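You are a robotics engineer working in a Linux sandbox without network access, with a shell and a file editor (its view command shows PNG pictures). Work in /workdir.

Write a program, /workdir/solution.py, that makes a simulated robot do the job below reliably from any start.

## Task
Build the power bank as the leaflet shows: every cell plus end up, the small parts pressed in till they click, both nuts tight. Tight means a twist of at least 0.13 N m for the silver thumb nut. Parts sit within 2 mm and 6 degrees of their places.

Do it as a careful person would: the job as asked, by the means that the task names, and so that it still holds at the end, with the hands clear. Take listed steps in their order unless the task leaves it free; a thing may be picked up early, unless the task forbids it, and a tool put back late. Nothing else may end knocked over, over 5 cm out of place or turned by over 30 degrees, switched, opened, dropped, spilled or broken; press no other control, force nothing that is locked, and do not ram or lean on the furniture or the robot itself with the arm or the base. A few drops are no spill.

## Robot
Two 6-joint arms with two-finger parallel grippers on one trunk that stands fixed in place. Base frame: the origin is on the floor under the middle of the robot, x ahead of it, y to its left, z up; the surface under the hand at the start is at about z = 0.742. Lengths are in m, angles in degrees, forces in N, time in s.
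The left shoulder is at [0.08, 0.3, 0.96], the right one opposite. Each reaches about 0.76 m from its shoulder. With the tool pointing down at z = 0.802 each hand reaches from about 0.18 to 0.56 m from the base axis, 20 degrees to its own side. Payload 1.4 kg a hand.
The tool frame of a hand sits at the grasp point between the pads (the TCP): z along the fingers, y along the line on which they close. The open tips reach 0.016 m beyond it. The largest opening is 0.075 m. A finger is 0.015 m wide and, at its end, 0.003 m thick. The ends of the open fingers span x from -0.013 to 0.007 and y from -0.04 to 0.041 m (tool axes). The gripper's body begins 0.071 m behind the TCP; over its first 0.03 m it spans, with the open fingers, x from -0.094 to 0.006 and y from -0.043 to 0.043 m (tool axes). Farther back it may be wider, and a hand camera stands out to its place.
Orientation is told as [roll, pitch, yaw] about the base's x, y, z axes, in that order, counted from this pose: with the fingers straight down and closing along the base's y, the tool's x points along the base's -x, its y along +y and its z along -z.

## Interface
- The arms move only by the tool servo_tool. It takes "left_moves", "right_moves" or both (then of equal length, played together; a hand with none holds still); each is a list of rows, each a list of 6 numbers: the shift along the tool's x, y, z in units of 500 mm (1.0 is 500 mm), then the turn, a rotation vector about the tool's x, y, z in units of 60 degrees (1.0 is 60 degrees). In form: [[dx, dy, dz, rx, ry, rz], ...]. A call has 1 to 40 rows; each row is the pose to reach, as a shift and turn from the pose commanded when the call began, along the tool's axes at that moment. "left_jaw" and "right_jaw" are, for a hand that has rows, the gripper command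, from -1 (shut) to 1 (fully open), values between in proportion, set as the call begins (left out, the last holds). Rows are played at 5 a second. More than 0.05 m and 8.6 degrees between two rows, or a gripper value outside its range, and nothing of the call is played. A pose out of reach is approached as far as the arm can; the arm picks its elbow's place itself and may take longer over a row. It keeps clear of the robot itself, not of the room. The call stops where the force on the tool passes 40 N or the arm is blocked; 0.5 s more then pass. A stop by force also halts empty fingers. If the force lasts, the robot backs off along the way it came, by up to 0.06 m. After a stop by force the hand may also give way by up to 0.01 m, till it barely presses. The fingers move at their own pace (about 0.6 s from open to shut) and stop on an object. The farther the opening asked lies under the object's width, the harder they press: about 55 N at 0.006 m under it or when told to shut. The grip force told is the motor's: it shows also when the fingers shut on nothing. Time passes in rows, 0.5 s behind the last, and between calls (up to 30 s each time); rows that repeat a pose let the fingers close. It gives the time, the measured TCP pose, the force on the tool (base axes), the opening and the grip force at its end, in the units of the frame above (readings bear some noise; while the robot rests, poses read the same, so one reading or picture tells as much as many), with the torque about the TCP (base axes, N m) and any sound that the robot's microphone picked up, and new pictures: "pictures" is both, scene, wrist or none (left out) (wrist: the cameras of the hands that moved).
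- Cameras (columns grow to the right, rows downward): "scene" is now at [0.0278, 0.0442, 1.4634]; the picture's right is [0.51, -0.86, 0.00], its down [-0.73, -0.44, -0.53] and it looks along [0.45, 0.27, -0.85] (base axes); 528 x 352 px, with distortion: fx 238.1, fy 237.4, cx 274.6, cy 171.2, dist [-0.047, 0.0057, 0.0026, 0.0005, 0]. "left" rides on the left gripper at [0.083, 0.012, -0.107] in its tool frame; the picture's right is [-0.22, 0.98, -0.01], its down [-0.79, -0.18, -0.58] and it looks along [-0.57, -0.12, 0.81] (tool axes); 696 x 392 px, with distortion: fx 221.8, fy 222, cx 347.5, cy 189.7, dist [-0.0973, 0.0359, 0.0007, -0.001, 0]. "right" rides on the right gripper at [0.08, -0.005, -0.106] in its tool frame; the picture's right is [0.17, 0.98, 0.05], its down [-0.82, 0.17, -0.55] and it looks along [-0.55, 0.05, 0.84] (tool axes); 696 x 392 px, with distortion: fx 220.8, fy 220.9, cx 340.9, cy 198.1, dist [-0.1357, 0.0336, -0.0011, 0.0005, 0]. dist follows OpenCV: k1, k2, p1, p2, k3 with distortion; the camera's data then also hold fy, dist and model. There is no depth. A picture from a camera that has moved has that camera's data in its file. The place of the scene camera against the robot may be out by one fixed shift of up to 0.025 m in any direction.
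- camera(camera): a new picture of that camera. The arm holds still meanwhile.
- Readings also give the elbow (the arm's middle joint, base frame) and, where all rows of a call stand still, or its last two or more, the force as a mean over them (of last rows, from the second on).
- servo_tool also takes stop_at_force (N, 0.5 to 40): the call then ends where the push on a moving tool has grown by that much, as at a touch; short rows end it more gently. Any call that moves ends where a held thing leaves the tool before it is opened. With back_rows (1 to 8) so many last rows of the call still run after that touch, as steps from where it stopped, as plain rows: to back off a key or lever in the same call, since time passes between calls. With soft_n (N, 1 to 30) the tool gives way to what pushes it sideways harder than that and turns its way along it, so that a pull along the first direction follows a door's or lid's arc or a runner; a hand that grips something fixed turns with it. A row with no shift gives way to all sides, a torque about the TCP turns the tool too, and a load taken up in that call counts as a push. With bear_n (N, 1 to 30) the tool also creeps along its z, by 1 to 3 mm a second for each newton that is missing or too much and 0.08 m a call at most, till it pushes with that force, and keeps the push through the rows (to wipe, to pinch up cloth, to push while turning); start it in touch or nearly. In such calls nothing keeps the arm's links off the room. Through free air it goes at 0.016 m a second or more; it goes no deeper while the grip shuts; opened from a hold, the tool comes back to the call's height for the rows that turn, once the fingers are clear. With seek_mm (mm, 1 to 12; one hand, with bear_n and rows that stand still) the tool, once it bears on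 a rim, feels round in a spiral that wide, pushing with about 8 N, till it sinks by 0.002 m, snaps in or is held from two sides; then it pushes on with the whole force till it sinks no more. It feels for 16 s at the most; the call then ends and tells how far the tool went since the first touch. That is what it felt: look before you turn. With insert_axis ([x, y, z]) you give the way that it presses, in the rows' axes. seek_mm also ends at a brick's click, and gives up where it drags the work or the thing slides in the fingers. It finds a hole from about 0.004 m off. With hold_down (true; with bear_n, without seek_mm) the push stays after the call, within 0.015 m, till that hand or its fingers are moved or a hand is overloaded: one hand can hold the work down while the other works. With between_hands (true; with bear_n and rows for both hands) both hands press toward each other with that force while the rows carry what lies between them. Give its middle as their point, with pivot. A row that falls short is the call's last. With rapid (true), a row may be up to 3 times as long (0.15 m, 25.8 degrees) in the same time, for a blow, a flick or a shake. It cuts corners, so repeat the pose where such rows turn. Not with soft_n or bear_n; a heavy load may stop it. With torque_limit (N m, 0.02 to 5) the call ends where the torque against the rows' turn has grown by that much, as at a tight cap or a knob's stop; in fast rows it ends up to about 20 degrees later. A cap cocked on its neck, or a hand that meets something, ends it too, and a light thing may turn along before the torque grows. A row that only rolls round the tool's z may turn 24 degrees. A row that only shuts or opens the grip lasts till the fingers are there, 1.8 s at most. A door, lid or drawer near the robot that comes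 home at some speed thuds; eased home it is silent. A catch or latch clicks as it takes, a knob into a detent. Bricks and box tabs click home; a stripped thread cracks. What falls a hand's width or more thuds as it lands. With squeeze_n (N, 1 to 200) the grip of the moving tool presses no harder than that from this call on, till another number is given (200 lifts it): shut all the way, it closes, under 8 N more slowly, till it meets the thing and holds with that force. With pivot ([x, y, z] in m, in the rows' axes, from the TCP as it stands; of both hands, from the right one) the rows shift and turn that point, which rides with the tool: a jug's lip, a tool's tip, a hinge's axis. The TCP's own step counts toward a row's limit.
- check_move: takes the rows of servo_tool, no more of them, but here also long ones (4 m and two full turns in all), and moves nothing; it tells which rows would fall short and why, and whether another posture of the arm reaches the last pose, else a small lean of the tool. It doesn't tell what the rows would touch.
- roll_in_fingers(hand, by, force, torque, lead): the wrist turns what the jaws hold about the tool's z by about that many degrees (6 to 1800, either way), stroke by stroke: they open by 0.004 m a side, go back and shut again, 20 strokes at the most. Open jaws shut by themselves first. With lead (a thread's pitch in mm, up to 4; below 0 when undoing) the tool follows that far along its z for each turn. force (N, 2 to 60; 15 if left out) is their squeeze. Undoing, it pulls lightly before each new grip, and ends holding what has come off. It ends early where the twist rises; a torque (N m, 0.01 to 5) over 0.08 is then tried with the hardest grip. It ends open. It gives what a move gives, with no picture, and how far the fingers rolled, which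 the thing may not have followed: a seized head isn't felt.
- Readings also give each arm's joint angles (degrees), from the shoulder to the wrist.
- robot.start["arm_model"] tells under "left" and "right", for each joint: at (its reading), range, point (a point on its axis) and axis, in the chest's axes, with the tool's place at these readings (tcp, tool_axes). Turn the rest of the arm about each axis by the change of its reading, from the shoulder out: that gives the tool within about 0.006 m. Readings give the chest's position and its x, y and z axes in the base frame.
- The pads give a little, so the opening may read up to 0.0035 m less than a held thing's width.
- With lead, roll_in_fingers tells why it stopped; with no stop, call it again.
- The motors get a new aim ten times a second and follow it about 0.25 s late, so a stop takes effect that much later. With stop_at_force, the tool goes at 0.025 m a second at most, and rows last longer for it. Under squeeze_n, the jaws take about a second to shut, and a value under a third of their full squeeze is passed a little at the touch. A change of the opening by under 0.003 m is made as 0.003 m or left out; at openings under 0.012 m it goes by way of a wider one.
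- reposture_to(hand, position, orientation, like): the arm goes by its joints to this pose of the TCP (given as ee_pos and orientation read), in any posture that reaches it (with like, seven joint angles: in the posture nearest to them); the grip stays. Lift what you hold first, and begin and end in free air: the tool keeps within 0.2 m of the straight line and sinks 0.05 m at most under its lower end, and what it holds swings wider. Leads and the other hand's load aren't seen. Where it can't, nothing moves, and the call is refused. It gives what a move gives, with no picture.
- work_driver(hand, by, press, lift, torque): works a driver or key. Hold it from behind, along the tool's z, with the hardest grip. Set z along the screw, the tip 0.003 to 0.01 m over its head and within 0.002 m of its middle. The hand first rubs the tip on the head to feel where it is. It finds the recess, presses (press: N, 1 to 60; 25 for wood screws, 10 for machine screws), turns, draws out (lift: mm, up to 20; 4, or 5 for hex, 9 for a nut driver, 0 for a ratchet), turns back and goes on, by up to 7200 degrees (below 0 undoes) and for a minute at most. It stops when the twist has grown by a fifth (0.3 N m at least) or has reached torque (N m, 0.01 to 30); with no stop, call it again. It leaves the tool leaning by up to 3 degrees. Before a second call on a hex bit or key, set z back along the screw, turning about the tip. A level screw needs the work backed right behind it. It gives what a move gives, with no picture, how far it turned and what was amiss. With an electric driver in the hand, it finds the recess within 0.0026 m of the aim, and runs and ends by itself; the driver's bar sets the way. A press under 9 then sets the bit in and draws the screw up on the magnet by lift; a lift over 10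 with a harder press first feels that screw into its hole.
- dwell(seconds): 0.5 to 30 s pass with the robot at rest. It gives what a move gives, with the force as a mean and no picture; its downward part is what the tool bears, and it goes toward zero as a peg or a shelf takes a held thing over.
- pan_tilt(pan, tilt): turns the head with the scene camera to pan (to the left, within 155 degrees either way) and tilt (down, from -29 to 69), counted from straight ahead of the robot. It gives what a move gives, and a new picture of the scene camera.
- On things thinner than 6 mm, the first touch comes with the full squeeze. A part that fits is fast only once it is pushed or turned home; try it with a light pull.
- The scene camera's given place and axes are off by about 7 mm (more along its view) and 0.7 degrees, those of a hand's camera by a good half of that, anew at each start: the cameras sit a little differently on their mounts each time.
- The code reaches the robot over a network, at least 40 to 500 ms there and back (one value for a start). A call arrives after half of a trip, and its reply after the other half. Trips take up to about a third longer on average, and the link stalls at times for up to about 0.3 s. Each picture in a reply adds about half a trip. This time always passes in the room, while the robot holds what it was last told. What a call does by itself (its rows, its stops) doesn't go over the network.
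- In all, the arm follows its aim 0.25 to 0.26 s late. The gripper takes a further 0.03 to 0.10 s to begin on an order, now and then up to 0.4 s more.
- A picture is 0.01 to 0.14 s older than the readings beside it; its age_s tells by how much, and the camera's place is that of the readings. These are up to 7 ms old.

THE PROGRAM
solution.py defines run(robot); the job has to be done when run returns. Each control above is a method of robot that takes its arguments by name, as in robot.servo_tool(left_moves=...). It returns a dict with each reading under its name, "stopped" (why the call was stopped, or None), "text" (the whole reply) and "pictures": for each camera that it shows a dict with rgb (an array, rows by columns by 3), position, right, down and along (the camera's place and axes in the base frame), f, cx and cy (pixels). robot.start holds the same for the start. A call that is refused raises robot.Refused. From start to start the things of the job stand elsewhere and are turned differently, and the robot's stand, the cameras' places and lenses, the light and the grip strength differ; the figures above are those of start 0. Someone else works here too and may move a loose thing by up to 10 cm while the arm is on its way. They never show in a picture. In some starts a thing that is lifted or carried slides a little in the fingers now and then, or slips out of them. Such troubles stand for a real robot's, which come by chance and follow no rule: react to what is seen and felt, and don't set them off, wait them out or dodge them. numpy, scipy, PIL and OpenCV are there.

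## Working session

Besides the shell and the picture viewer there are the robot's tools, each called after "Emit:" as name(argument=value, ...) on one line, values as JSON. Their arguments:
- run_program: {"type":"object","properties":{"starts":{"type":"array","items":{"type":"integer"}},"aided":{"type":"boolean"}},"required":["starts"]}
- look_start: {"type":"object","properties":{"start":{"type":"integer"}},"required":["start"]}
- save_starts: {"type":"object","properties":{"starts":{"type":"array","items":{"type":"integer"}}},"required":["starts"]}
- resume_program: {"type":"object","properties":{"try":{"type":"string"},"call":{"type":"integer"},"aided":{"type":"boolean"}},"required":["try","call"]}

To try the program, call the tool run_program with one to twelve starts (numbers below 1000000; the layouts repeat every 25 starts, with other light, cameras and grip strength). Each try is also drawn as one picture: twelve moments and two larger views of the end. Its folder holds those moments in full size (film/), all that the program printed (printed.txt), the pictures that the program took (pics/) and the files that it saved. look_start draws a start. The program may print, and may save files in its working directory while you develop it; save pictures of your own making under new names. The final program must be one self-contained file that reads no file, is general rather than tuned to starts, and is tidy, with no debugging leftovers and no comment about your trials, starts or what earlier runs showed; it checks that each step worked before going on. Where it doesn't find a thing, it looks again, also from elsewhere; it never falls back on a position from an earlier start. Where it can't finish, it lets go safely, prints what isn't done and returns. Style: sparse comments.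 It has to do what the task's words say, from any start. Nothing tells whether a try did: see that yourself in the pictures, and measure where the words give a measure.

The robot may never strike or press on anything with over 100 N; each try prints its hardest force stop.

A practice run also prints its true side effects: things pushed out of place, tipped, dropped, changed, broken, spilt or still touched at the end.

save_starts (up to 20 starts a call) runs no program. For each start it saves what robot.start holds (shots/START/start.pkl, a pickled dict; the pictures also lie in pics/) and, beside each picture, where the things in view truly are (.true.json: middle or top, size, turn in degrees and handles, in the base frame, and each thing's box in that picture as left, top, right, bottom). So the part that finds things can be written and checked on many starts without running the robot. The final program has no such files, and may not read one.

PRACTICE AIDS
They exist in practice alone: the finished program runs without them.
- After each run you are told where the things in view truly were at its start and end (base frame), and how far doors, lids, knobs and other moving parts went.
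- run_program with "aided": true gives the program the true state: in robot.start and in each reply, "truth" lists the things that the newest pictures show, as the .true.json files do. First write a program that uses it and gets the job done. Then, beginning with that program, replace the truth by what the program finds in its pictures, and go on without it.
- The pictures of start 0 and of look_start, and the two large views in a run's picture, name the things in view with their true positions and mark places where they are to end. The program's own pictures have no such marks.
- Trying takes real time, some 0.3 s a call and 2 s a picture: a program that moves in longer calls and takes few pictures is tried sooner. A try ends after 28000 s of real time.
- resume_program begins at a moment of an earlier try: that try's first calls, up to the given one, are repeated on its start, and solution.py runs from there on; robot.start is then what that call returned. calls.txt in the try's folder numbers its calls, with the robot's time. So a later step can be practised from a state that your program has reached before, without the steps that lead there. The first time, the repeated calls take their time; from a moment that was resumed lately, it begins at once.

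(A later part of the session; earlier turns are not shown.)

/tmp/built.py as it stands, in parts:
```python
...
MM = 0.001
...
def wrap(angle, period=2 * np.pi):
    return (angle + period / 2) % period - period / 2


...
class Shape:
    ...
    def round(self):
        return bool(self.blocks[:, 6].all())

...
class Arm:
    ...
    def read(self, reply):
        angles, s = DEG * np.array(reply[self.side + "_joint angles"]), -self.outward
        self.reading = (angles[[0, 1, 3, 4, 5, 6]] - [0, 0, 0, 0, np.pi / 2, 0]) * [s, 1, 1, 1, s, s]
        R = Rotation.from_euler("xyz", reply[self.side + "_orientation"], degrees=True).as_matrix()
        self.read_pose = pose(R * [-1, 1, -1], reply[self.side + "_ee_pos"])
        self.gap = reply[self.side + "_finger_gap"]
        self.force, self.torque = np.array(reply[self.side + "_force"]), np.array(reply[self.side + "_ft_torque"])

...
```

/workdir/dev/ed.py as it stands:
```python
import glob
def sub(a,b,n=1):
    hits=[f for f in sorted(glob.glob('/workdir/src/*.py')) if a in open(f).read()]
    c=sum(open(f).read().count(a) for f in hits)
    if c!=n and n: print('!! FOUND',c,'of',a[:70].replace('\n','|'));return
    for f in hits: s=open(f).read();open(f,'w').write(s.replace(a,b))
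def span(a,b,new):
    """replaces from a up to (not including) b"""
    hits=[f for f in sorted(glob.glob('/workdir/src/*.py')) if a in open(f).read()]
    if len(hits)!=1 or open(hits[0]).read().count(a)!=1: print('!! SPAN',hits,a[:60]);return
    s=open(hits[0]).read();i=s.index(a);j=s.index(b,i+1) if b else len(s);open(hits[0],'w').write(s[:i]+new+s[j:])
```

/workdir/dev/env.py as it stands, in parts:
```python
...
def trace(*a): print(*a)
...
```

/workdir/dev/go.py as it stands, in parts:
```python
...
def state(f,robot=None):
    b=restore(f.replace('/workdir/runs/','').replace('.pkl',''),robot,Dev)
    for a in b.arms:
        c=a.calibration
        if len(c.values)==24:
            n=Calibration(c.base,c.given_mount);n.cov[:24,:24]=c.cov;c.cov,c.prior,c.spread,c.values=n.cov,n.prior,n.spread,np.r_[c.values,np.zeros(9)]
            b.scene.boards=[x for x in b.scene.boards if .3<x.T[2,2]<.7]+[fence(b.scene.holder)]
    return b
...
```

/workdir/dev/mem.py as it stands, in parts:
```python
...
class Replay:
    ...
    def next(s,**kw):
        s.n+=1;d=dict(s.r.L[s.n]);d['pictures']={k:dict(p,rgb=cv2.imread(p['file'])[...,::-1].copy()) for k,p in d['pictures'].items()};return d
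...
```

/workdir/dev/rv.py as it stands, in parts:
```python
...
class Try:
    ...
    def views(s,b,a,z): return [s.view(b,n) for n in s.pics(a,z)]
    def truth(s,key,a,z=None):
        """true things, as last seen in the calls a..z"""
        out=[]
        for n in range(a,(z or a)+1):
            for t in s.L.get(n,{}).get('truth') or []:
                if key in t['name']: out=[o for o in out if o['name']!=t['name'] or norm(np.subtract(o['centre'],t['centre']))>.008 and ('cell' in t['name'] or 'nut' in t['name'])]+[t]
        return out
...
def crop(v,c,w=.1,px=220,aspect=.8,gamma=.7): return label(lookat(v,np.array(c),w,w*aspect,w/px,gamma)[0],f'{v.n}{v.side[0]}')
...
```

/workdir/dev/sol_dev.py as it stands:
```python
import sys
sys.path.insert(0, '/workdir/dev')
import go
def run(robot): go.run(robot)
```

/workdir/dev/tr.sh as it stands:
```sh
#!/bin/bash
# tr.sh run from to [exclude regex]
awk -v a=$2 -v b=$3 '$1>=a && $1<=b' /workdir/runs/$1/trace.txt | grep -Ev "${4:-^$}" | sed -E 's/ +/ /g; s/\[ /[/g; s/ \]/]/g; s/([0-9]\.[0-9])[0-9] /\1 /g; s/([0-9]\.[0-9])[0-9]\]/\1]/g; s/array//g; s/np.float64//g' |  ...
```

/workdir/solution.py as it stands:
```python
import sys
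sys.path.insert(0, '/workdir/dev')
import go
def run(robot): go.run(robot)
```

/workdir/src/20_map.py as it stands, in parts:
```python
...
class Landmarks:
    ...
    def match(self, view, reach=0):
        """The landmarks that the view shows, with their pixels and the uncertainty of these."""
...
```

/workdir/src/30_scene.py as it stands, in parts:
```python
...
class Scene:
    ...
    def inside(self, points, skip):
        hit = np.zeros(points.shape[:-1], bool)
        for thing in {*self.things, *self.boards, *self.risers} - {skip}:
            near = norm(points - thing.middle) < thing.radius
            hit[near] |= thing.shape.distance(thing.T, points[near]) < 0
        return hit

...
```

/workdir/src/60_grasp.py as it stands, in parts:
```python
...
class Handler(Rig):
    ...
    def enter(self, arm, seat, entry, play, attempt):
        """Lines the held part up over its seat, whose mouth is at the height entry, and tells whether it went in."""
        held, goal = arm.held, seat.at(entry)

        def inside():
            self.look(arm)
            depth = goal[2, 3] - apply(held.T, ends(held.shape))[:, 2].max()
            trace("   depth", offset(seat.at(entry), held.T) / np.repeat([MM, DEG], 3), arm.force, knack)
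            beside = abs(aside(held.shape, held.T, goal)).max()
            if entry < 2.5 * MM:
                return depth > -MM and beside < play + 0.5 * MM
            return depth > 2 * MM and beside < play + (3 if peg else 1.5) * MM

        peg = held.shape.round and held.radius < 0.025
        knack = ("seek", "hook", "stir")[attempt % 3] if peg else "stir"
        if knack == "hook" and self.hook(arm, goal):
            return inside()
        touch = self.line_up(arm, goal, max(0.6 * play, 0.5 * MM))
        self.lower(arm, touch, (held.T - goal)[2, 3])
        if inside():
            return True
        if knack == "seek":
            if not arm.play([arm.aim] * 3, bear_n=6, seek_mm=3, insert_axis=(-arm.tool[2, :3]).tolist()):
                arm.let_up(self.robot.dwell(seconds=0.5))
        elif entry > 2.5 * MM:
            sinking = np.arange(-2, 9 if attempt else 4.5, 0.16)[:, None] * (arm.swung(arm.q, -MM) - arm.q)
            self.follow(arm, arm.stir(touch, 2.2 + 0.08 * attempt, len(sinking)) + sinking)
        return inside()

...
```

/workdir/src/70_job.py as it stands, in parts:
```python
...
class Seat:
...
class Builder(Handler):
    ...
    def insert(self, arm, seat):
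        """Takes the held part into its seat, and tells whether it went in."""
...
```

```bash
cd /workdir; for s in 211 214 222; do a=$(grep "ADV 10 " runs/048_start$s/trace.txt | head -1 | cut -d' ' -f1); z=$(grep "ADV 11 " runs/048_start$s/trace.txt | head -1| cut -d' ' -f1); echo == $s; W=118 dev/tr.sh 048_start$s $a $z "miss|lies|found|trim|press (8|15|21|27)|seen|inspect charge" | sed -E 's/ \(\(\[.*//; s/ \[[^]]*\] stir//' | head -32; done
```

```text
== 211
726 ADV 9 charge board t 1742 cpu 150
726 ADV 10 lamp chip t 1742 cpu 150
726 plan lamp chip [303.8 -414.5 760.9] right 1.7 0
735 gap 17.2 17.8
736 gauge [0.6 0.3 -0.3 -0.3 0.2 0.3] [60] 0.9 None
736 ADV 10 lamp chip t 1768 cpu 151
739 gauge [0.1 0.8 1.3 -0.0 -0.3 0.0] [45, 37] 0.8
747 depth [0.5 -0.1 1.3 -0.3 -0.1 -0.0]
747 depth [0.5 -0.1 1.3 -0.3 -0.1 -0.0]
752 gauge [0.0 0.6 0.9 0.9 -0.4 -0.3] [68] 0.7
766 depth [0.5 0.1 0.7 0.3 -0.1 0.0]
773 press 33 [1.9 -0.3 32.] 
779 gauge [-0.6 -1.7 -1.6 -4.1 0.6 -0.3] [67] 0.8
779 driven 1.4 0.9 3.7
785 gauge [0.4 1.7 2.0 3.5 -0.5 -0.5] [54, 44] 0.6
793 depth [0.6 -0.4 1.2 0.4 -0.2 -0.0]
793 depth [0.6 -0.4 1.2 0.4 -0.2 -0.0]
798 gauge [0.5 1.9 2.4 3.3 -0.9 -0.1] [65] 0.7
807 depth [0.6 -0.0 1.6 0.2 0.3 0.0]
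807 depth [0.6 -0.0 1.6 0.2 0.3 0.0]
814 gauge [0.0 -1.4 -1.6 -2.0 0.1 0.7] [65] 0.8
820 depth [0.4 -0.1 0.2 -0.3 -0.2 0.1]
827 press 33 [0.2 0. 31.1] 
834 gauge [0.2 -2.5 -3.7 -2.2 0.5 -0.0] [44, 42] 0.6
834 driven 3.0 -2.1 2.7
840 gauge [-0.2 0.9 1.0 2.2 -0.2 -0.0] [65] 0.6
846 depth [0.4 -0.1 1.0 0.2 -0.3 -0.1]
846 depth [0.4 -0.1 1.0 0.2 -0.3 -0.1]
852 gauge [0.4 0.2 0.9 -2.4 -0.0 0.2] [42, 35] 0.6
860 depth [0.8 -0.3 2.1 -0.1 -0.2 0.0]
860 depth [0.8 -0.3 2.1 -0.1 -0.2 0.0]
863 gauge [0.4 0.7 1.4 -1.7 -0.1 -0.2] [43, 36] 0.7
== 214
847 ADV 10 lamp chip t 2211 cpu 181
847 plan lamp chip [459.4 -225.4 749.8] right 2.0 35
856 gap 17.7 18.4
857 gauge [0.3 0.3 0.2 -0.2 -0.1 0.1] [58] 0.9 None
857 ADV 10 lamp chip t 2242 cpu 183
865 gauge [0.4 -0.5 0.1 0.1 -0.7 -0.1] [24, 21] 0.7
877 depth [0.3 0.5 -0.9 -0.0 0.0 -0.0]
882 press 33 [0.6 -1.1 33.1] 
889 gauge [0.7 -0.4 -0.1 -0.2 -2.8 0.2] [23, 18] 0.8
889 driven 0.9 4.2 1.8
895 gauge [0.2 -0.0 -0.3 -1.4 -3.7 -0.0] [20, 15] 0.6
899 depth [-0.1 0.5 0.3 0.1 -0.0 0.0]
906 press 33 [-0.7 -1.3 32.3] 
913 gauge [-0.3 -1.0 -0.0 -0.1 -0.1 -0.1] [24, 19] 0.6
913 driven 4.2 1.9 4.6
920 gauge [-0.2 0.3 -0.4 -0.4 -2.8 0.1] [23, 21] 0.6
928 depth [-0.4 0.5 -0.4 0.2 0.1 0.0]
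933 press 33 [-4. -3.2 33.4] 
940 gauge [0.4 -0.2 -0.2 0.5 -0.9 -0.7] [22, 17] 0.7
940 driven 0.7 3.3 2.7
943 gauge [-1.1 -0.0 -0.1 0.6 2.5 0.1] [20, 16] 0.5
949 depth [-1.3 1.1 -0.7 0.1 0.3 0.1]
949 depth [-1.3 1.1 -0.7 0.1 0.3 0.1]
956 gauge [-0.2 1.1 -0.9 0.0 -6.7 -0.3] [21, 17] 0.7
966 depth [0.5 -0.8 -0.4 -0.3 -0.0 0.0]
971 press 33 [0.1 -1.1 34.8] 
979 gauge [0.0 -0.3 0.6 -0.0 -5.8 0.4] [23, 19] 0.8
979 driven 3.4 2.0 2.0
982 gauge [1.4 -0.6 -0.4 -0.0 -3.6 -0.0] [22, 18] 0.6
990 depth [-0.8 0.5 -1.1 0.1 -0.0 0.1]
995 press 33 [-2.5 -0.6 32.7] 
1003 gauge [-0.2 0.7 0.9 -0.4 -4.5 0.0] [20, 19] 0.4
== 222
667 ADV 9 charge board t 1631 cpu 171
667 ADV 10 lamp chip t 1631 cpu 171
667 plan lamp chip [415.8 -246.6 735.8] right 1.8 30
675 gap 18.2 19.1
676 gauge [-0.4 0.0 0.1 0.3 0.0 -0.2] [58] 0.8 None
676 ADV 10 lamp chip t 1653 cpu 172
684 gauge [0.6 -0.8 0.7 1.3 0.2 0.4] [45, 39] 0.7
693 depth [0.7 0.9 -0.6 0.3 -0.0 0.0]
698 press 33 [-5.2 -3.1 33.5] 
704 gauge [0.5 -0.4 0.6 2.3 -0.0 0.2] [41, 33] 0.7
704 driven 1.3 2.0 1.4
707 gauge [0.9 -0.4 0.8 3.2 0.5 0.4] [36, 29] 0.7
717 depth [-0.3 -0.1 -0.2 0.1 0.1 -0.0]
722 press 33 [0.8 0. 33.] 
730 gauge [0.9 -0.3 -0.3 -2.6 0.0 -1.0] [39, 31] 0.6
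730 driven 0.9 1.6 6.1
737 gauge [0.4 -0.9 0.4 0.0 -0.0 0.1] [31, 26] 0.7
745 depth [0.0 -0.1 -0.3 0.0 -0.0 0.1]
750 press 33 [0.1 -0.9 33.9] 
757 gauge [0.0 -0.3 0.7 2.9 -0.3 0.7] [47, 38] 0.5
757 driven 1.1 2.7 3.2
760 gauge [0.6 -0.5 0.6 1.6 0.2 0.7] [32, 27] 0.6
772 depth [0.5 0.6 -0.2 -0.1 -0.2 0.0]
777 press 33 [-3.3 -0.4 32.7] 
784 gauge [0.7 -1.5 0.1 -1.5 -1.7 0.0] [25, 21] 0.5
784 driven 0.6 1.3 3.9
791 gauge [1.4 -0.7 -0.0 -3.5 -0.2 1.1] [45, 38] 0.6
799 depth [1.0 0.7 1.4 0.1 -0.3 0.0]
799 depth [1.0 0.7 1.4 0.1 -0.3 0.0]
802 gauge [1.4 -0.6 0.0 -2.1 -0.7 0.7] [22, 18] 0.6
810 depth [1.3 1.6 -0.9 0.0 -0.5 0.1]
810 depth [1.3 1.6 -0.9 0.0 -0.5 0.1]
```

```bash
cd /workdir; dev/r <<'E' 2>&1 | cut -c1-1500
import re
for s in 211,214,222,209,217,219:
    t=Try(f'048.{s}');L=open(t.dir+'/trace.txt').read().split('\n')
    a=int(next(l for l in L if 'ADV 10 ' in l).split()[0]);z=int(next(l for l in L if 'ADV 11 ' in l).split()[0])
    b=t.state(z);R=b.scene.holder.T[:3,:3];end=t.truth('chip',z-8,z)[0]
    ev={int(l.split()[0]):l.split()[1] for l in L if re.match(r'\d+ +(depth|driven)',l) and a<int(l.split()[0])<=z}
    o=[]
    for n in ev:
        c=t.truth('chip',n-1,n)
        if c: d=(np.subtract(c[0]['centre'],end['centre'])@R/MM).round(1);o.append(f"{n}{ev[n][:2]}[{d[0]} {d[1]} {d[2]} y{wrap(c[0]['yaw']-end['yaw'],90):.0f} T{c[0]['tilt']}]")
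    print(s,*o)
t=Try('048.214');b=t.state(857);c=Seat(STEPS[10],b.scene).at()[:3,3]
ims=[crop(v,c,.07,270) for v in t.views(b,862,865)[-2:]+t.views(b,876,889)[:3]]
t=Try('048.222');b=t.state(676);c=Seat(STEPS[10],b.scene).at()[:3,3]
ims+=[crop(v,c,.07,270) for v in t.views(b,680,684)[-2:]+t.views(b,692,704)[:3]]
out(ims)
E
```

```text
211 747de[0.4 -2.2 2.0 y-1 T1] 766de[0.4 -2.2 2.0 y0 T1] 779dr[0.4 -2.2 2.0 y1 T1] 793de[-0.2 -1.4 2.0 y1 T1] 807de[-0.2 -1.4 2.0 y1 T1] 820de[-1.0 -2.0 2.0 y0 T3] 834dr[-1.0 -2.0 2.0 y0 T3] 846de[-0.2 -1.4 2.0 y0 T1] 860de[-0.8 -0.6 2.0 y0 T3] 881de[-2.8 0.4 3.0 y0 T2] 917de[0.8 0.6 2.0 y0 T1] 934de[0.6 -0.8 2.0 y0 T2]
214 877de[1.2 -0.8 2.0 y-1 T1] 889dr[0.0 0.0 5.0 y-1 T1] 899de[1.2 -0.8 3.0 y-1 T2] 913dr[-0.2 1.0 4.0 y-1 T3] 928de[2.2 -0.5 3.0 y-2 T1] 940dr[1.0 0.2 4.0 y-2 T1] 949de[1.0 0.2 2.0 y-1 T4] 966de[2.8 -3.5 3.0 y-1 T5] 979dr[2.8 -3.5 3.0 y-1 T1] 990de[-0.2 1.0 3.0 y-3 T4] 1003dr[-0.2 1.0 3.0 y-3 T3] 1022de[-0.2 1.0 3.0 y-1 T3] 1031de[0.2 -1.0 3.0 y-1 T4] 1045dr[-1.6 2.7 6.0 y-1 T3] 1089de[0.0 0.0 1.0 y0 T1]
222 693de[0.8 1.2 1.0 y0 T3] 704dr[0.8 1.2 2.0 y0 T3] 717de[2.0 0.4 1.0 y0 T5] 730dr[1.0 0.2 2.0 y0 T5] 745de[2.0 0.4 1.0 y1 T2] 757dr[1.0 0.2 2.0 y1 T2] 772de[1.0 0.2 1.0 y0 T4] 784dr[0.8 1.2 1.0 y0 T4] 799de[0.8 1.2 4.0 y-1 T2] 810de[-0.2 1.0 1.0 y0 T0] 830de[1.0 0.2 1.0 y0 T0] 839de[2.9 0.6 1.0 y1 T1] 854dr[0.6 2.2 1.0 y0 T0] 892de[-0.0 0.0 1.0 y0 T1]
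209 653de[-0.3 1.0 1.0 y0 T0] 662de[1.2 -0.7 0.0 y0 T3]
217 614de[-2.0 2.3 2.0 y-1 T1] 623de[-0.0 0.0 2.0 y0 T4]
219 660de[1.1 0.9 2.0 y1 T0] 675de[-0.0 0.0 2.0 y0 T1]
```

View /workdir/v/a.png

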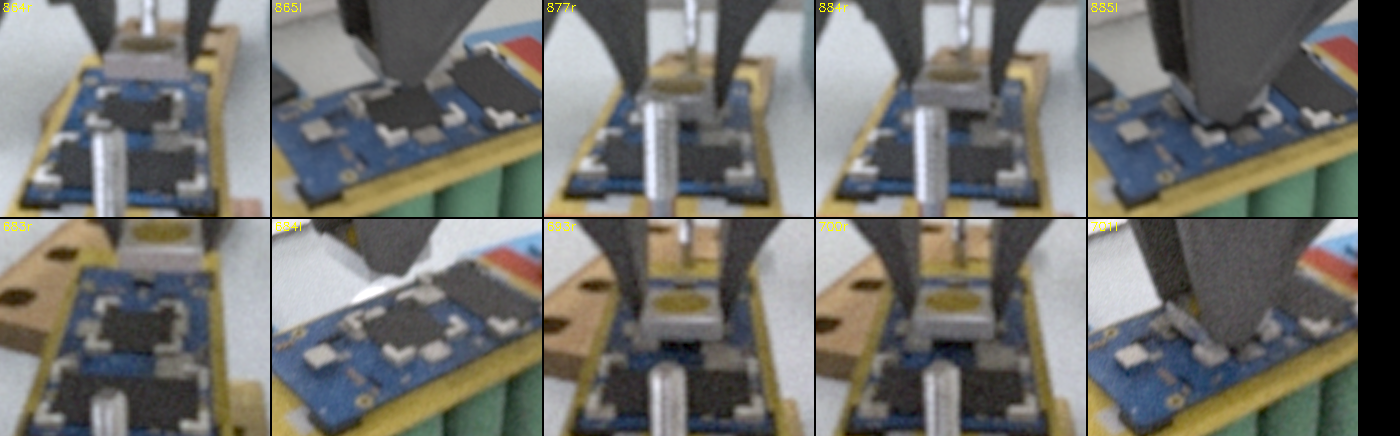

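```bash
cd /workdir; python - <<'E'
import sys;sys.path.insert(0,'dev')
from ed import *
sub('''            if entry < 2.5 * MM:
                return depth > -MM and beside < play + 0.5 * MM
''','''            if shallow:
                return arm.clicked or depth > -1.5 * MM and beside < play + (2 if knack else 0.5) * MM
''')
sub('''        peg = held.shape.round and held.radius < 0.025
        knack = ("seek", "hook", "stir")[attempt % 3] if peg else "stir"
''','''        peg, shallow = held.shape.round and held.radius < 0.025, entry < 2.5 * MM
        knack = (("seek", "hook", "stir") if peg else (None, "stir", "seek") if shallow else ["stir"] * 3)[attempt % 3]
''')
sub('''        if inside():
            return True
        if knack == "seek":''','''        if not shallow and inside():
            return True
        if knack == "seek":''')
sub('''        elif entry > 2.5 * MM:
            sinking''','''        elif knack:
            sinking''')
E
python dev/build.py; cp -r src /tmp/src049; cp dev/sol_dev.py solution.py; df -h /workdir | tail -1
```

```text
unread attr agreement
unread attr seen
2661 lines; longest 153 
/dev/vda        252G   15G   67G  19% /
```

Emit:
run_program(starts=[200,204,205,206,209,219,223,216,218,221,224,212], aided=true)

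```text
start 200: the program ran to its end; ended at 3640 s after 1175 calls; force stops 2, the hardest at 41 N; side effects: none; picture: runs/049_start200/film.png
truly, at the start (base frame, m): pink round cell middle [0.352, 0.479, 0.772], turned -164.0 degrees; pink round cell middle [0.628, 0.405, 0.772], turned -110.0 degrees; pink round cell middle [0.41, 0.459, 0.777], turned -52.0 degrees; pink round cell middle [0.336, 0.253, 0.772], turned -50.0 degrees; green round cell middle [0.456, 0.472, 0.777], turned -120.0 degrees; green round cell middle [0.527, 0.318, 0.772], turned 95.0 degrees; green round cell middle [0.273, 0.509, 0.772], turned 155.0 degrees; green round cell middle [0.423, 0.414, 0.777], turned -56.0 degrees; teal case sleeve middle [0.583, 0.472, 0.775], turned -2.0 degrees; yellow contact plate middle [0.574, 0.048, 0.756], turned -74.0 degrees; black top plate middle [0.616, 0.225, 0.755], turned -63.0 degrees; blue charge board middle [0.503, 0.068, 0.756], turned 88.0 degrees; white port block middle [0.703, 0.037, 0.749], turned -147.0 degrees; square lamp chip middle [0.522, -0.065, 0.756], turned 122.0 degrees; silver thumb nut middle [0.388, 0.141, 0.748], turned 63.0 degrees; silver thumb nut middle [0.366, 0.198, 0.748], turned -158.0 degrees
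truly, at the end (base frame, m): teal case sleeve middle [0.458, 0.223, 0.797], turned -87.0 degrees; black top plate middle [0.459, 0.223, 0.833], turned -87.0 degrees; white port block middle [0.459, 0.201, 0.829], turned 93.0 degrees; silver thumb nut middle [0.456, 0.269, 0.842], turned 97.0 degrees; silver thumb nut middle [0.366, 0.198, 0.748], turned -158.0 degrees; white lamp dome middle [0.552, -0.049, 0.754], turned -67.0 degrees; red push button middle [0.303, 0.05, 0.748], turned 33.0 degrees; black rubber bed middle [0.455, -0.323, 0.756], turned 134.0 degrees; gold phone body middle [0.523, -0.249, 0.758], turned 118.0 degrees; wooden cell block middle [0.439, 0.443, 0.75], turned -75.0 degrees; grey parts mat middle [0.521, -0.261, 0.748], turned -136.0 degrees; new phone screen middle [0.597, -0.183, 0.755], turned 134.0 degrees; black cell base middle [0.458, 0.223, 0.796], turned -87.0 degrees
FAIL 15 nut the nut was not caught well

start 204: the program ran to its end; ended at 4470 s after 1708 calls; force stops 0; side effects: pb led is still touched; picture: runs/049_start204/film.png
truly, at the start (base frame, m): pink round cell middle [0.6, 0.214, 0.782], turned -169.0 degrees; pink round cell middle [0.651, -0.011, 0.782], turned 152.0 degrees; pink round cell middle [0.482, 0.115, 0.787], turned 6.0 degrees; pink round cell middle [0.481, 0.064, 0.787], turned 17.0 degrees; green round cell middle [0.533, 0.114, 0.787], turned -135.0 degrees; green round cell middle [0.531, 0.012, 0.787], turned -148.0 degrees; green round cell middle [0.433, 0.228, 0.782], turned 53.0 degrees; green round cell middle [0.48, 0.013, 0.787], turned -75.0 degrees; teal case sleeve middle [0.727, 0.078, 0.784], turned -124.0 degrees; yellow contact plate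 middle [0.572, -0.308, 0.762], turned 95.0 degrees; black top plate middle [0.604, -0.107, 0.764], turned 94.0 degrees; blue charge board middle [0.507, -0.258, 0.762], turned -109.0 degrees; white port block middle [0.303, -0.194, 0.757], turned -57.0 degrees; square lamp chip middle [0.468, -0.391, 0.762], turned 81.0 degrees; silver thumb nut middle [0.503, -0.367, 0.759], turned -155.0 degrees; silver thumb nut middle [0.353, -0.388, 0.756], turned 53.0 degrees
truly, at the end (base frame, m): pink round cell middle [0.512, -0.112, 0.794], turned 110.0 degrees; pink round cell middle [0.506, -0.133, 0.794], turned 146.0 degrees; pink round cell middle [0.523, -0.07, 0.794], turned 41.0 degrees; green round cell middle [0.491, -0.106, 0.794], turned 136.0 degrees; green round cell middle [0.497, -0.085, 0.794], turned 179.0 degrees; green round cell middle [0.486, -0.127, 0.794], turned -70.0 degrees; green round cell middle [0.502, -0.065, 0.794], turned -68.0 degrees; teal case sleeve middle [0.727, 0.078, 0.784], turned -124.0 degrees; yellow contact plate middle [0.504, -0.099, 0.83], turned -105.0 degrees; black top plate middle [0.605, -0.107, 0.764], turned 94.0 degrees; white port block middle [0.303, -0.194, 0.757], turned -57.0 degrees; square lamp chip middle [0.522, -0.104, 0.862], turned 9.0 degrees; silver thumb nut middle [0.353, -0.388, 0.756], turned 53.0 degrees; white lamp dome middle [0.385, -0.094, 0.758], turned -97.0 degrees; red push button middle [0.264, -0.178, 0.756], turned 62.0 degrees; black cell base middle [0.505, -0.099, 0.807], turned -105.0 degrees
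FAIL 10 lamp chip there is no room to set the lamp chip down

start 205: the program ran to its end; ended at 5423 s after 1859 calls; force stops 0; side effects: none; picture: runs/049_start205/film.png
truly, at the start (base frame, m): pink round cell middle [0.484, 0.38, 0.768], turned 66.0 degrees; pink round cell middle [0.53, 0.388, 0.768], turned -63.0 degrees; pink round cell middle [0.545, 0.295, 0.768], turned 139.0 degrees; pink round cell middle [0.491, 0.334, 0.768], turned 60.0 degrees; green round cell middle [0.538, 0.341, 0.768], turned -35.0 degrees; green round cell middle [0.523, 0.434, 0.768], turned 24.0 degrees; green round cell middle [0.322, 0.285, 0.763], turned -8.0 degrees; green round cell middle [0.499, 0.287, 0.768], turned 37.0 degrees; teal case sleeve middle [0.621, 0.351, 0.765], turned 104.0 degrees; yellow contact plate middle [0.704, -0.018, 0.746], turned -93.0 degrees; black top plate middle [0.671, 0.168, 0.746], turned -70.0 degrees; blue charge board middle [0.63, -0.017, 0.746], turned 122.0 degrees; white port block middle [0.426, 0.042, 0.74], turned -10.0 degrees; square lamp chip middle [0.665, -0.142, 0.746], turned -74.0 degrees; silver thumb nut middle [0.538, 0.223, 0.74], turned 80.0 degrees; silver thumb nut middle [0.54, -0.015, 0.743], turned -93.0 degrees
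truly, at the end (base frame, m): teal case sleeve middle [0.535, 0.134, 0.788], turned 102.0 degrees; black top plate middle [0.535, 0.134, 0.824], turned -78.0 degrees; white port block middle [0.54, 0.112, 0.819], turned 102.0 degrees; square lamp chip middle [0.535, 0.136, 0.815], turned -79.0 degrees; silver thumb nut middle [0.545, 0.089, 0.832], turned -60.0 degrees; silver thumb nut middle [0.525, 0.179, 0.832], turned 141.0 degrees; white lamp dome middle [0.543, -0.158, 0.741], turned -116.0 degrees; red push button middle [0.53, 0.158, 0.829], turned 82.0 degrees; wooden cell block middle [0.505, 0.36, 0.74], turned -80.0 degrees; new phone screen middle [0.635, -0.257, 0.746], turned -170.0 degrees; gold phone body middle [0.65, -0.343, 0.749], turned -170.0 degrees; grey parts mat middle [0.65, -0.343, 0.738], turned -80.0 degrees
CAP 16

start 206: the program ran to its end; ended at 3787 s after 1402 calls; force stops 0; side effects: none; picture: runs/049_start206/film.png
truly, at the start (base frame, m): pink round cell middle [0.478, 0.394, 0.781], turned 12.0 degrees; pink round cell middle [0.431, 0.395, 0.781], turned 27.0 degrees; pink round cell middle [0.429, 0.301, 0.781], turned 78.0 degrees; pink round cell middle [0.461, 0.194, 0.776], turned -85.0 degrees; green round cell middle [0.477, 0.347, 0.781], turned -38.0 degrees; green round cell middle [0.43, 0.348, 0.781], turned 71.0 degrees; green round cell middle [0.476, 0.301, 0.781], turned 63.0 degrees; green round cell middle [0.476, 0.254, 0.781], turned 156.0 degrees; teal case sleeve middle [0.593, 0.325, 0.779], turned 98.0 degrees; yellow contact plate middle [0.686, -0.089, 0.761], turned 102.0 degrees; black top plate middle [0.651, 0.104, 0.761], turned 100.0 degrees; blue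 charge board middle [0.608, -0.073, 0.761], turned 85.0 degrees; white port block middle [0.417, -0.034, 0.753], turned -38.0 degrees; silver thumb nut middle [0.438, 0.091, 0.752], turned 61.0 degrees; silver thumb nut middle [0.761, -0.055, 0.752], turned 102.0 degrees; white lamp dome middle [0.483, -0.131, 0.755], turned 29.0 degrees
truly, at the end (base frame, m): teal case sleeve middle [0.534, 0.086, 0.801], turned 102.0 degrees; black top plate middle [0.534, 0.087, 0.837], turned -78.0 degrees; white port block middle [0.539, 0.064, 0.832], turned -80.0 degrees; silver thumb nut middle [0.525, 0.131, 0.846], turned 5.0 degrees; white lamp dome middle [0.307, -0.036, 0.755], turned -167.0 degrees; red push button middle [0.305, 0.042, 0.753], turned -132.0 degrees; wooden cell block middle [0.449, 0.324, 0.754], turned -89.0 degrees; new phone screen middle [0.628, -0.295, 0.759], turned -169.0 degrees; gold phone body middle [0.649, -0.39, 0.762], turned -169.0 degrees; grey parts mat middle [0.649, -0.39, 0.752], turned -79.0 degrees
FAIL 15 nut the nut has moved

start 209: the program ran to its end; ended at 5244 s after 1978 calls; force stops 0; side effects: none; picture: runs/049_start209/film.png
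truly, at the start (base frame, m): pink round cell middle [0.525, 0.222, 0.786], turned -123.0 degrees; pink round cell middle [0.469, 0.182, 0.786], turned -51.0 degrees; pink round cell middle [0.509, 0.126, 0.786], turned -77.0 degrees; pink round cell middle [0.461, 0.134, 0.786], turned -76.0 degrees; green round cell middle [0.485, 0.279, 0.786], turned -57.0 degrees; green round cell middle [0.477, 0.231, 0.786], turned -121.0 degrees; green round cell middle [0.534, 0.271, 0.786], turned -111.0 degrees; green round cell middle [0.517, 0.174, 0.786], turned -91.0 degrees; teal case sleeve middle [0.616, 0.159, 0.783], turned 69.0 degrees; yellow contact plate middle [0.601, -0.233, 0.764], turned -83.0 degrees; black top plate middle [0.639, -0.052, 0.763], turned 66.0 degrees; blue charge board middle [0.539, -0.188, 0.764], turned 92.0 degrees; white port block middle [0.305, -0.169, 0.756], turned -148.0 degrees; square lamp chip middle [0.506, -0.322, 0.764], turned 80.0 degrees; silver thumb nut middle [0.486, -0.334, 0.76], turned -35.0 degrees; silver thumb nut middle [0.402, -0.08, 0.755], turned -14.0 degrees
truly, at the end (base frame, m): teal case sleeve middle [0.537, -0.015, 0.807], turned -104.0 degrees; black top plate middle [0.536, -0.016, 0.844], turned -104.0 degrees; white port block middle [0.531, -0.039, 0.839], turned -103.0 degrees; silver thumb nut middle [0.525, -0.062, 0.853], turned -20.0 degrees; silver thumb nut middle [0.548, 0.031, 0.853], turned 40.0 degrees; white lamp dome middle [0.744, -0.281, 0.758], turned -161.0 degrees; red push button middle [0.358, 0.186, 0.755], turned -21.0 degrees; new phone screen middle [0.467, -0.398, 0.761], turned 166.0 degrees; gold phone body middle [0.445, -0.49, 0.764], turned 166.0 degrees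; grey parts mat middle [0.445, -0.49, 0.754], turned -104.0 degrees; black rubber bed middle [0.422, -0.583, 0.762], turned 166.0 degrees; blue parts mat middle [0.539, -0.243, 0.755], turned -104.0 degrees; wooden cell block middle [0.492, 0.203, 0.757], turned -98.0 degrees
CAP 16

start 219: the program ran to its end; ended at 2580 s after 931 calls; force stops 0; side effects: none; picture: runs/049_start219/film.png
truly, at the start (base frame, m): pink round cell middle [0.573, 0.448, 0.763], turned 47.0 degrees; pink round cell middle [0.387, 0.525, 0.768], turned 100.0 degrees; pink round cell middle [0.397, 0.478, 0.768], turned 87.0 degrees; pink round cell middle [0.554, 0.355, 0.763], turned 158.0 degrees; green round cell middle [0.443, 0.489, 0.768], turned 23.0 degrees; green round cell middle [0.454, 0.442, 0.768], turned -125.0 degrees; green round cell middle [0.464, 0.396, 0.768], turned -146.0 degrees; green round cell middle [0.407, 0.432, 0.768], turned 60.0 degrees; teal case sleeve middle [0.321, 0.302, 0.766], turned 98.0 degrees; yellow contact plate middle [0.617, 0.058, 0.747], turned 104.0 degrees; black top plate middle [0.588, 0.242, 0.747], turned -75.0 degrees; blue charge board middle [0.55, 0.077, 0.747], turned -73.0 degrees; white port block middle [0.691, 0.053, 0.741], turned 101.0 degrees; square lamp chip middle [0.561, -0.061, 0.747], turned 64.0 degrees; silver thumb nut middle [0.393, 0.189, 0.739], turned -169.0 degrees; silver thumb nut middle [0.413, 0.08, 0.739], turned 23.0 degrees
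truly, at the end (base frame, m): pink round cell middle [0.509, 0.218, 0.775], turned 88.0 degrees; pink round cell middle [0.505, 0.278, 0.775], turned -29.0 degrees; green round cell middle [0.485, 0.276, 0.775], turned 131.0 degrees; green round cell middle [0.488, 0.236, 0.775], turned -121.0 degrees; green round cell middle [0.487, 0.256, 0.775], turned -176.0 degrees; green round cell middle [0.489, 0.216, 0.775], turned -100.0 degrees; teal case sleeve middle [0.321, 0.302, 0.766], turned 98.0 degrees; yellow contact plate middle [0.497, 0.246, 0.808], turned -86.0 degrees; black top plate middle [0.588, 0.242, 0.747], turned -75.0 degrees; blue charge board middle [0.497, 0.246, 0.812], turned -86.0 degrees; white port block middle [0.691, 0.053, 0.741], turned 101.0 degrees; square lamp chip middle [0.497, 0.248, 0.815], turned 5.0 degrees; silver thumb nut middle [0.393, 0.189, 0.739], turned -169.0 degrees; silver thumb nut middle [0.413, 0.08, 0.739], turned 23.0 degrees; white lamp dome middle [0.491, -0.063, 0.745], turned -122.0 degrees; wooden cell block middle [0.426, 0.459, 0.74], turned -77.0 degrees
FAIL 11 port block the port block was not caught well

start 223: the program ran to its end; ended at 6784 s after 2381 calls; force stops 0; side effects: none; picture: runs/049_start223/film.png
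truly, at the start (base frame, m): pink round cell middle [0.457, 0.419, 0.781], turned -36.0 degrees; pink round cell middle [0.502, 0.436, 0.781], turned -38.0 degrees; pink round cell middle [0.474, 0.373, 0.781], turned -105.0 degrees; pink round cell middle [0.537, 0.345, 0.781], turned -87.0 degrees; green round cell middle [0.509, 0.282, 0.781], turned 118.0 degrees; green round cell middle [0.451, 0.209, 0.777], turned 60.0 degrees; green round cell middle [0.52, 0.391, 0.781], turned -79.0 degrees; green round cell middle [0.357, 0.238, 0.777], turned -91.0 degrees; teal case sleeve middle [0.661, 0.301, 0.779], turned -100.0 degrees; yellow contact plate middle [0.639, -0.079, 0.759], turned -69.0 degrees; black top plate middle [0.681, 0.142, 0.758], turned 75.0 degrees; blue charge board middle [0.571, -0.051, 0.759], turned 115.0 degrees; white port block middle [0.438, 0.088, 0.752], turned -24.0 degrees; square lamp chip middle [0.573, -0.191, 0.759], turned -64.0 degrees; silver thumb nut middle [0.727, -0.187, 0.751], turned 13.0 degrees; silver thumb nut middle [0.473, -0.01, 0.751], turned 171.0 degrees
truly, at the end (base frame, m): teal case sleeve middle [0.54, 0.107, 0.802], turned 95.0 degrees; black top plate middle [0.539, 0.107, 0.84], turned -85.0 degrees; white port block middle [0.542, 0.083, 0.835], turned 94.0 degrees; silver thumb nut middle [0.544, 0.059, 0.849], turned 15.0 degrees; silver thumb nut middle [0.536, 0.154, 0.849], turned 12.0 degrees; white lamp dome middle [0.444, -0.241, 0.754], turned -45.0 degrees; red push button middle [0.364, -0.119, 0.752], turned 65.0 degrees; wooden cell block middle [0.504, 0.359, 0.753], turned -69.0 degrees; gold phone body middle [0.598, -0.375, 0.759], turned 180.0 degrees; new phone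 screen middle [0.599, -0.28, 0.757], turned 180.0 degrees; grey parts mat middle [0.598, -0.375, 0.75], turned -90.0 degrees; black rubber bed middle [0.598, -0.47, 0.757], turned 180.0 degrees
CAP 16

start 216: the program ran to its end; ended at 4206 s after 1689 calls; force stops 0; side effects: none; picture: runs/049_start216/film.png
truly, at the start (base frame, m): pink round cell middle [0.501, 0.099, 0.775], turned -27.0 degrees; pink round cell middle [0.502, 0.247, 0.775], turned -106.0 degrees; pink round cell middle [0.486, 0.203, 0.775], turned -59.0 degrees; pink round cell middle [0.531, 0.188, 0.775], turned 167.0 degrees; green round cell middle [0.516, 0.143, 0.775], turned 51.0 degrees; green round cell middle [0.546, 0.232, 0.775], turned -138.0 degrees; green round cell middle [0.456, 0.114, 0.775], turned -51.0 degrees; green round cell middle [0.471, 0.158, 0.775], turned -167.0 degrees; teal case sleeve middle [0.608, 0.086, 0.772], turned -133.0 degrees; yellow contact plate middle [0.469, -0.271, 0.753], turned 43.0 degrees; black top plate middle [0.562, -0.111, 0.753], turned -141.0 degrees; blue charge board middle [0.424, -0.216, 0.753], turned 52.0 degrees; white port block middle [0.251, -0.046, 0.746], turned 122.0 degrees; square lamp chip middle [0.359, -0.33, 0.753], turned -131.0 degrees; silver thumb nut middle [0.573, -0.203, 0.745], turned 57.0 degrees; silver thumb nut middle [0.491, -0.385, 0.745], turned -107.0 degrees
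truly, at the end (base frame, m): pink round cell middle [0.518, -0.041, 0.781], turned 44.0 degrees; pink round cell middle [0.484, -0.09, 0.781], turned 154.0 degrees; green round cell middle [0.468, -0.079, 0.781], turned -6.0 degrees; green round cell middle [0.48, -0.062, 0.781], turned -157.0 degrees; green round cell middle [0.502, -0.03, 0.781], turned -68.0 degrees; green round cell middle [0.491, -0.046, 0.781], turned 164.0 degrees; teal case sleeve middle [0.608, 0.086, 0.772], turned -133.0 degrees; yellow contact plate middle [0.493, -0.06, 0.815], turned -125.0 degrees; black top plate middle [0.562, -0.111, 0.753], turned -141.0 degrees; blue charge board middle [0.493, -0.06, 0.818], turned -124.0 degrees; white port block middle [0.251, -0.046, 0.746], turned 122.0 degrees; square lamp chip middle [0.192, -0.175, 0.748], turned -75.0 degrees; silver thumb nut middle [0.573, -0.203, 0.745], turned 57.0 degrees; silver thumb nut middle [0.496, -0.385, 0.746], turned -112.0 degrees; white lamp dome middle [0.329, 0.01, 0.748], turned -28.0 degrees; red push button middle [0.296, -0.069, 0.746], turned 21.0 degrees
FAIL 10 lamp chip the lamp chip was not what it seemed

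start 218: the program ran to its end; ended at 2817 s after 1085 calls; force stops 0; side effects: none; picture: runs/049_start218/film.png
truly, at the start (base frame, m): pink round cell middle [0.624, 0.394, 0.781], turned -17.0 degrees; pink round cell middle [0.447, 0.486, 0.786], turned 75.0 degrees; pink round cell middle [0.495, 0.341, 0.786], turned -2.0 degrees; pink round cell middle [0.34, 0.336, 0.781], turned 19.0 degrees; green round cell middle [0.447, 0.437, 0.786], turned -62.0 degrees; green round cell middle [0.495, 0.438, 0.786], turned -52.0 degrees; green round cell middle [0.495, 0.389, 0.786], turned 87.0 degrees; green round cell middle [0.447, 0.389, 0.786], turned 45.0 degrees; teal case sleeve middle [0.314, 0.244, 0.783], turned -70.0 degrees; yellow contact plate middle [0.575, -0.011, 0.763], turned 73.0 degrees; black top plate middle [0.587, 0.259, 0.764], turned 96.0 degrees; blue charge board middle [0.516, 0.034, 0.763], turned 86.0 degrees; white port block middle [0.311, -0.119, 0.757], turned -52.0 degrees; square lamp chip middle [0.469, -0.09, 0.763], turned -136.0 degrees; silver thumb nut middle [0.345, 0.081, 0.756], turned -64.0 degrees; silver thumb nut middle [0.514, -0.06, 0.76], turned -119.0 degrees
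truly, at the end (base frame, m): teal case sleeve middle [0.474, 0.195, 0.806], turned 90.0 degrees; black top plate middle [0.474, 0.195, 0.843], turned -90.0 degrees; white port block middle [0.473, 0.172, 0.838], turned -90.0 degrees; silver thumb nut middle [0.474, 0.242, 0.852], turned -35.0 degrees; silver thumb nut middle [0.474, 0.148, 0.852], turned -86.0 degrees; white lamp dome middle [0.474, 0.197, 0.849], turned -13.0 degrees; red push button middle [0.474, 0.22, 0.847], turned 157.0 degrees; black rubber bed middle [0.442, -0.361, 0.763], turned 149.0 degrees; gold phone body middle [0.488, -0.284, 0.764], turned 149.0 degrees; grey parts mat middle [0.488, -0.284, 0.755], turned -121.0 degrees; wooden cell block middle [0.466, 0.413, 0.758], turned -88.0 degrees; new phone screen middle [0.534, -0.206, 0.762], turned 149.0 degrees; black cell base middle [0.474, 0.195, 0.805], turned -90.0 degrees; blue parts mat middle [0.506, -0.018, 0.755], turned -108.0 degrees; orange pressure pad middle [0.624, -0.492, 0.754], turned -121.0 degrees; small blue mat middle [0.581, 0.259, 0.755], turned -83.0 degrees
built 18

start 221: the program ran to its end; ended at 3435 s after 1342 calls; force stops 0; side effects: none; picture: runs/049_start221/film.png
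truly, at the start (base frame, m): pink round cell middle [0.468, 0.341, 0.779], turned -150.0 degrees; pink round cell middle [0.346, 0.314, 0.784], turned -44.0 degrees; pink round cell middle [0.294, 0.307, 0.784], turned -15.0 degrees; pink round cell middle [0.287, 0.359, 0.784], turned -159.0 degrees; green round cell middle [0.55, 0.364, 0.779], turned 139.0 degrees; green round cell middle [0.301, 0.256, 0.784], turned 170.0 degrees; green round cell middle [0.352, 0.263, 0.784], turned -123.0 degrees; green round cell middle [0.28, 0.41, 0.784], turned -94.0 degrees; teal case sleeve middle [0.563, 0.49, 0.782], turned -121.0 degrees; yellow contact plate middle [0.615, -0.015, 0.76], turned -83.0 degrees; black top plate middle [0.605, 0.169, 0.76], turned 85.0 degrees; blue charge board middle [0.547, 0.011, 0.76], turned -75.0 degrees; white port block middle [0.297, -0.051, 0.753], turned 43.0 degrees; square lamp chip middle [0.539, -0.122, 0.76], turned 77.0 degrees; silver thumb nut middle [0.4, 0.118, 0.752], turned -87.0 degrees; silver thumb nut middle [0.371, 0.192, 0.752], turned -10.0 degrees
truly, at the end (base frame, m): teal case sleeve middle [0.47, 0.16, 0.807], turned 101.0 degrees; black top plate middle [0.47, 0.159, 0.846], turned -79.0 degrees; white port block middle [0.475, 0.135, 0.841], turned 101.0 degrees; silver thumb nut middle [0.461, 0.209, 0.856], turned 6.0 degrees; silver thumb nut middle [0.48, 0.109, 0.856], turned 165.0 degrees; white lamp dome middle [0.47, 0.161, 0.853], turned 26.0 degrees; red push button middle [0.465, 0.185, 0.851], turned 140.0 degrees; wooden cell block middle [0.318, 0.338, 0.754], turned -82.0 degrees; black rubber bed middle [0.533, -0.39, 0.759], turned 141.0 degrees; gold phone body middle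 [0.591, -0.318, 0.76], turned 141.0 degrees; grey parts mat middle [0.591, -0.318, 0.751], turned -129.0 degrees; black cell base middle [0.47, 0.159, 0.805], turned -79.0 degrees; new phone screen middle [0.649, -0.246, 0.758], turned 141.0 degrees
built 18

start 224: the program ran to its end; ended at 4076 s after 1463 calls; force stops 0; side effects: none; picture: runs/049_start224/film.png
truly, at the start (base frame, m): pink round cell middle [0.461, 0.275, 0.778], turned -66.0 degrees; pink round cell middle [0.394, 0.231, 0.783], turned 107.0 degrees; pink round cell middle [0.376, 0.185, 0.783], turned -151.0 degrees; pink round cell middle [0.33, 0.203, 0.783], turned -64.0 degrees; green round cell middle [0.607, 0.229, 0.778], turned -158.0 degrees; green round cell middle [0.348, 0.249, 0.783], turned 169.0 degrees; green round cell middle [0.385, 0.34, 0.783], turned 84.0 degrees; green round cell middle [0.366, 0.294, 0.783], turned -75.0 degrees; teal case sleeve middle [0.597, 0.331, 0.78], turned -98.0 degrees; yellow contact plate middle [0.548, -0.162, 0.76], turned 82.0 degrees; black top plate middle [0.564, 0.068, 0.76], turned 66.0 degrees; blue charge board middle [0.481, -0.125, 0.76], turned -88.0 degrees; white port block middle [0.574, -0.047, 0.753], turned 76.0 degrees; square lamp chip middle [0.48, -0.264, 0.76], turned -73.0 degrees; silver thumb nut middle [0.495, -0.218, 0.756], turned 113.0 degrees; silver thumb nut middle [0.389, -0.037, 0.752], turned 25.0 degrees
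truly, at the end (base frame, m): teal case sleeve middle [0.462, 0.046, 0.804], turned 88.0 degrees; black top plate middle [0.463, 0.047, 0.841], turned -93.0 degrees; white port block middle [0.462, 0.023, 0.836], turned 88.0 degrees; silver thumb nut middle [0.464, 0.094, 0.85], turned 111.0 degrees; silver thumb nut middle [0.461, -0.002, 0.85], turned 178.0 degrees; white lamp dome middle [0.463, 0.049, 0.847], turned 50.0 degrees; red push button middle [0.464, 0.072, 0.845], turned 72.0 degrees; wooden cell block middle [0.38, 0.259, 0.754], turned -112.0 degrees; new phone screen middle [0.469, -0.343, 0.759], turned 178.0 degrees; gold phone body middle [0.466, -0.438, 0.762], turned 178.0 degrees; grey parts mat middle [0.466, -0.438, 0.752], turned -92.0 degrees; black rubber bed middle [0.462, -0.533, 0.76], turned 178.0 degrees; blue parts mat middle [0.49, -0.183, 0.751], turned -92.0 degrees
built 18

start 212: the program ran to its end; ended at 5616 s after 2025 calls; force stops 0; side effects: none; picture: runs/049_start212/film.png
truly, at the start (base frame, m): pink round cell middle [0.402, 0.165, 0.78], turned -95.0 degrees; pink round cell middle [0.438, 0.266, 0.78], turned -54.0 degrees; pink round cell middle [0.472, 0.232, 0.78], turned 102.0 degrees; pink round cell middle [0.369, 0.2, 0.78], turned 26.0 degrees; green round cell middle [0.437, 0.198, 0.78], turned 165.0 degrees; green round cell middle [0.63, 0.086, 0.775], turned 65.0 degrees; green round cell middle [0.404, 0.233, 0.78], turned 18.0 degrees; green round cell middle [0.334, 0.166, 0.78], turned -17.0 degrees; teal case sleeve middle [0.616, 0.164, 0.778], turned 156.0 degrees; yellow contact plate middle [0.648, -0.218, 0.757], turned 94.0 degrees; black top plate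 middle [0.659, -0.024, 0.757], turned 98.0 degrees; blue charge board middle [0.576, -0.186, 0.757], turned -75.0 degrees; white port block middle [0.444, -0.079, 0.751], turned 91.0 degrees; square lamp chip middle [0.578, -0.324, 0.757], turned -97.0 degrees; silver thumb nut middle [0.633, -0.304, 0.754], turned -162.0 degrees; silver thumb nut middle [0.674, -0.328, 0.754], turned -106.0 degrees
truly, at the end (base frame, m): teal case sleeve middle [0.516, -0.007, 0.801], turned 86.0 degrees; black top plate middle [0.515, -0.006, 0.837], turned -94.0 degrees; white port block middle [0.514, -0.03, 0.833], turned 87.0 degrees; silver thumb nut middle [0.519, 0.04, 0.846], turned 35.0 degrees; silver thumb nut middle [0.513, -0.054, 0.846], turned 60.0 degrees; white lamp dome middle [0.35, -0.058, 0.753], turned -33.0 degrees; red push button middle [0.436, -0.05, 0.751], turned 151.0 degrees; new phone screen middle [0.444, -0.435, 0.757], turned -134.0 degrees; wooden cell block middle [0.4, 0.197, 0.752], turned -136.0 degrees; gold phone body middle [0.505, -0.494, 0.759], turned -134.0 degrees; grey parts mat middle [0.505, -0.494, 0.75], turned -44.0 degrees; black rubber bed middle [0.565, -0.553, 0.758], turned -134.0 degrees; blue parts mat middle [0.588, -0.239, 0.749], turned -87.0 degrees
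CAP 16
```

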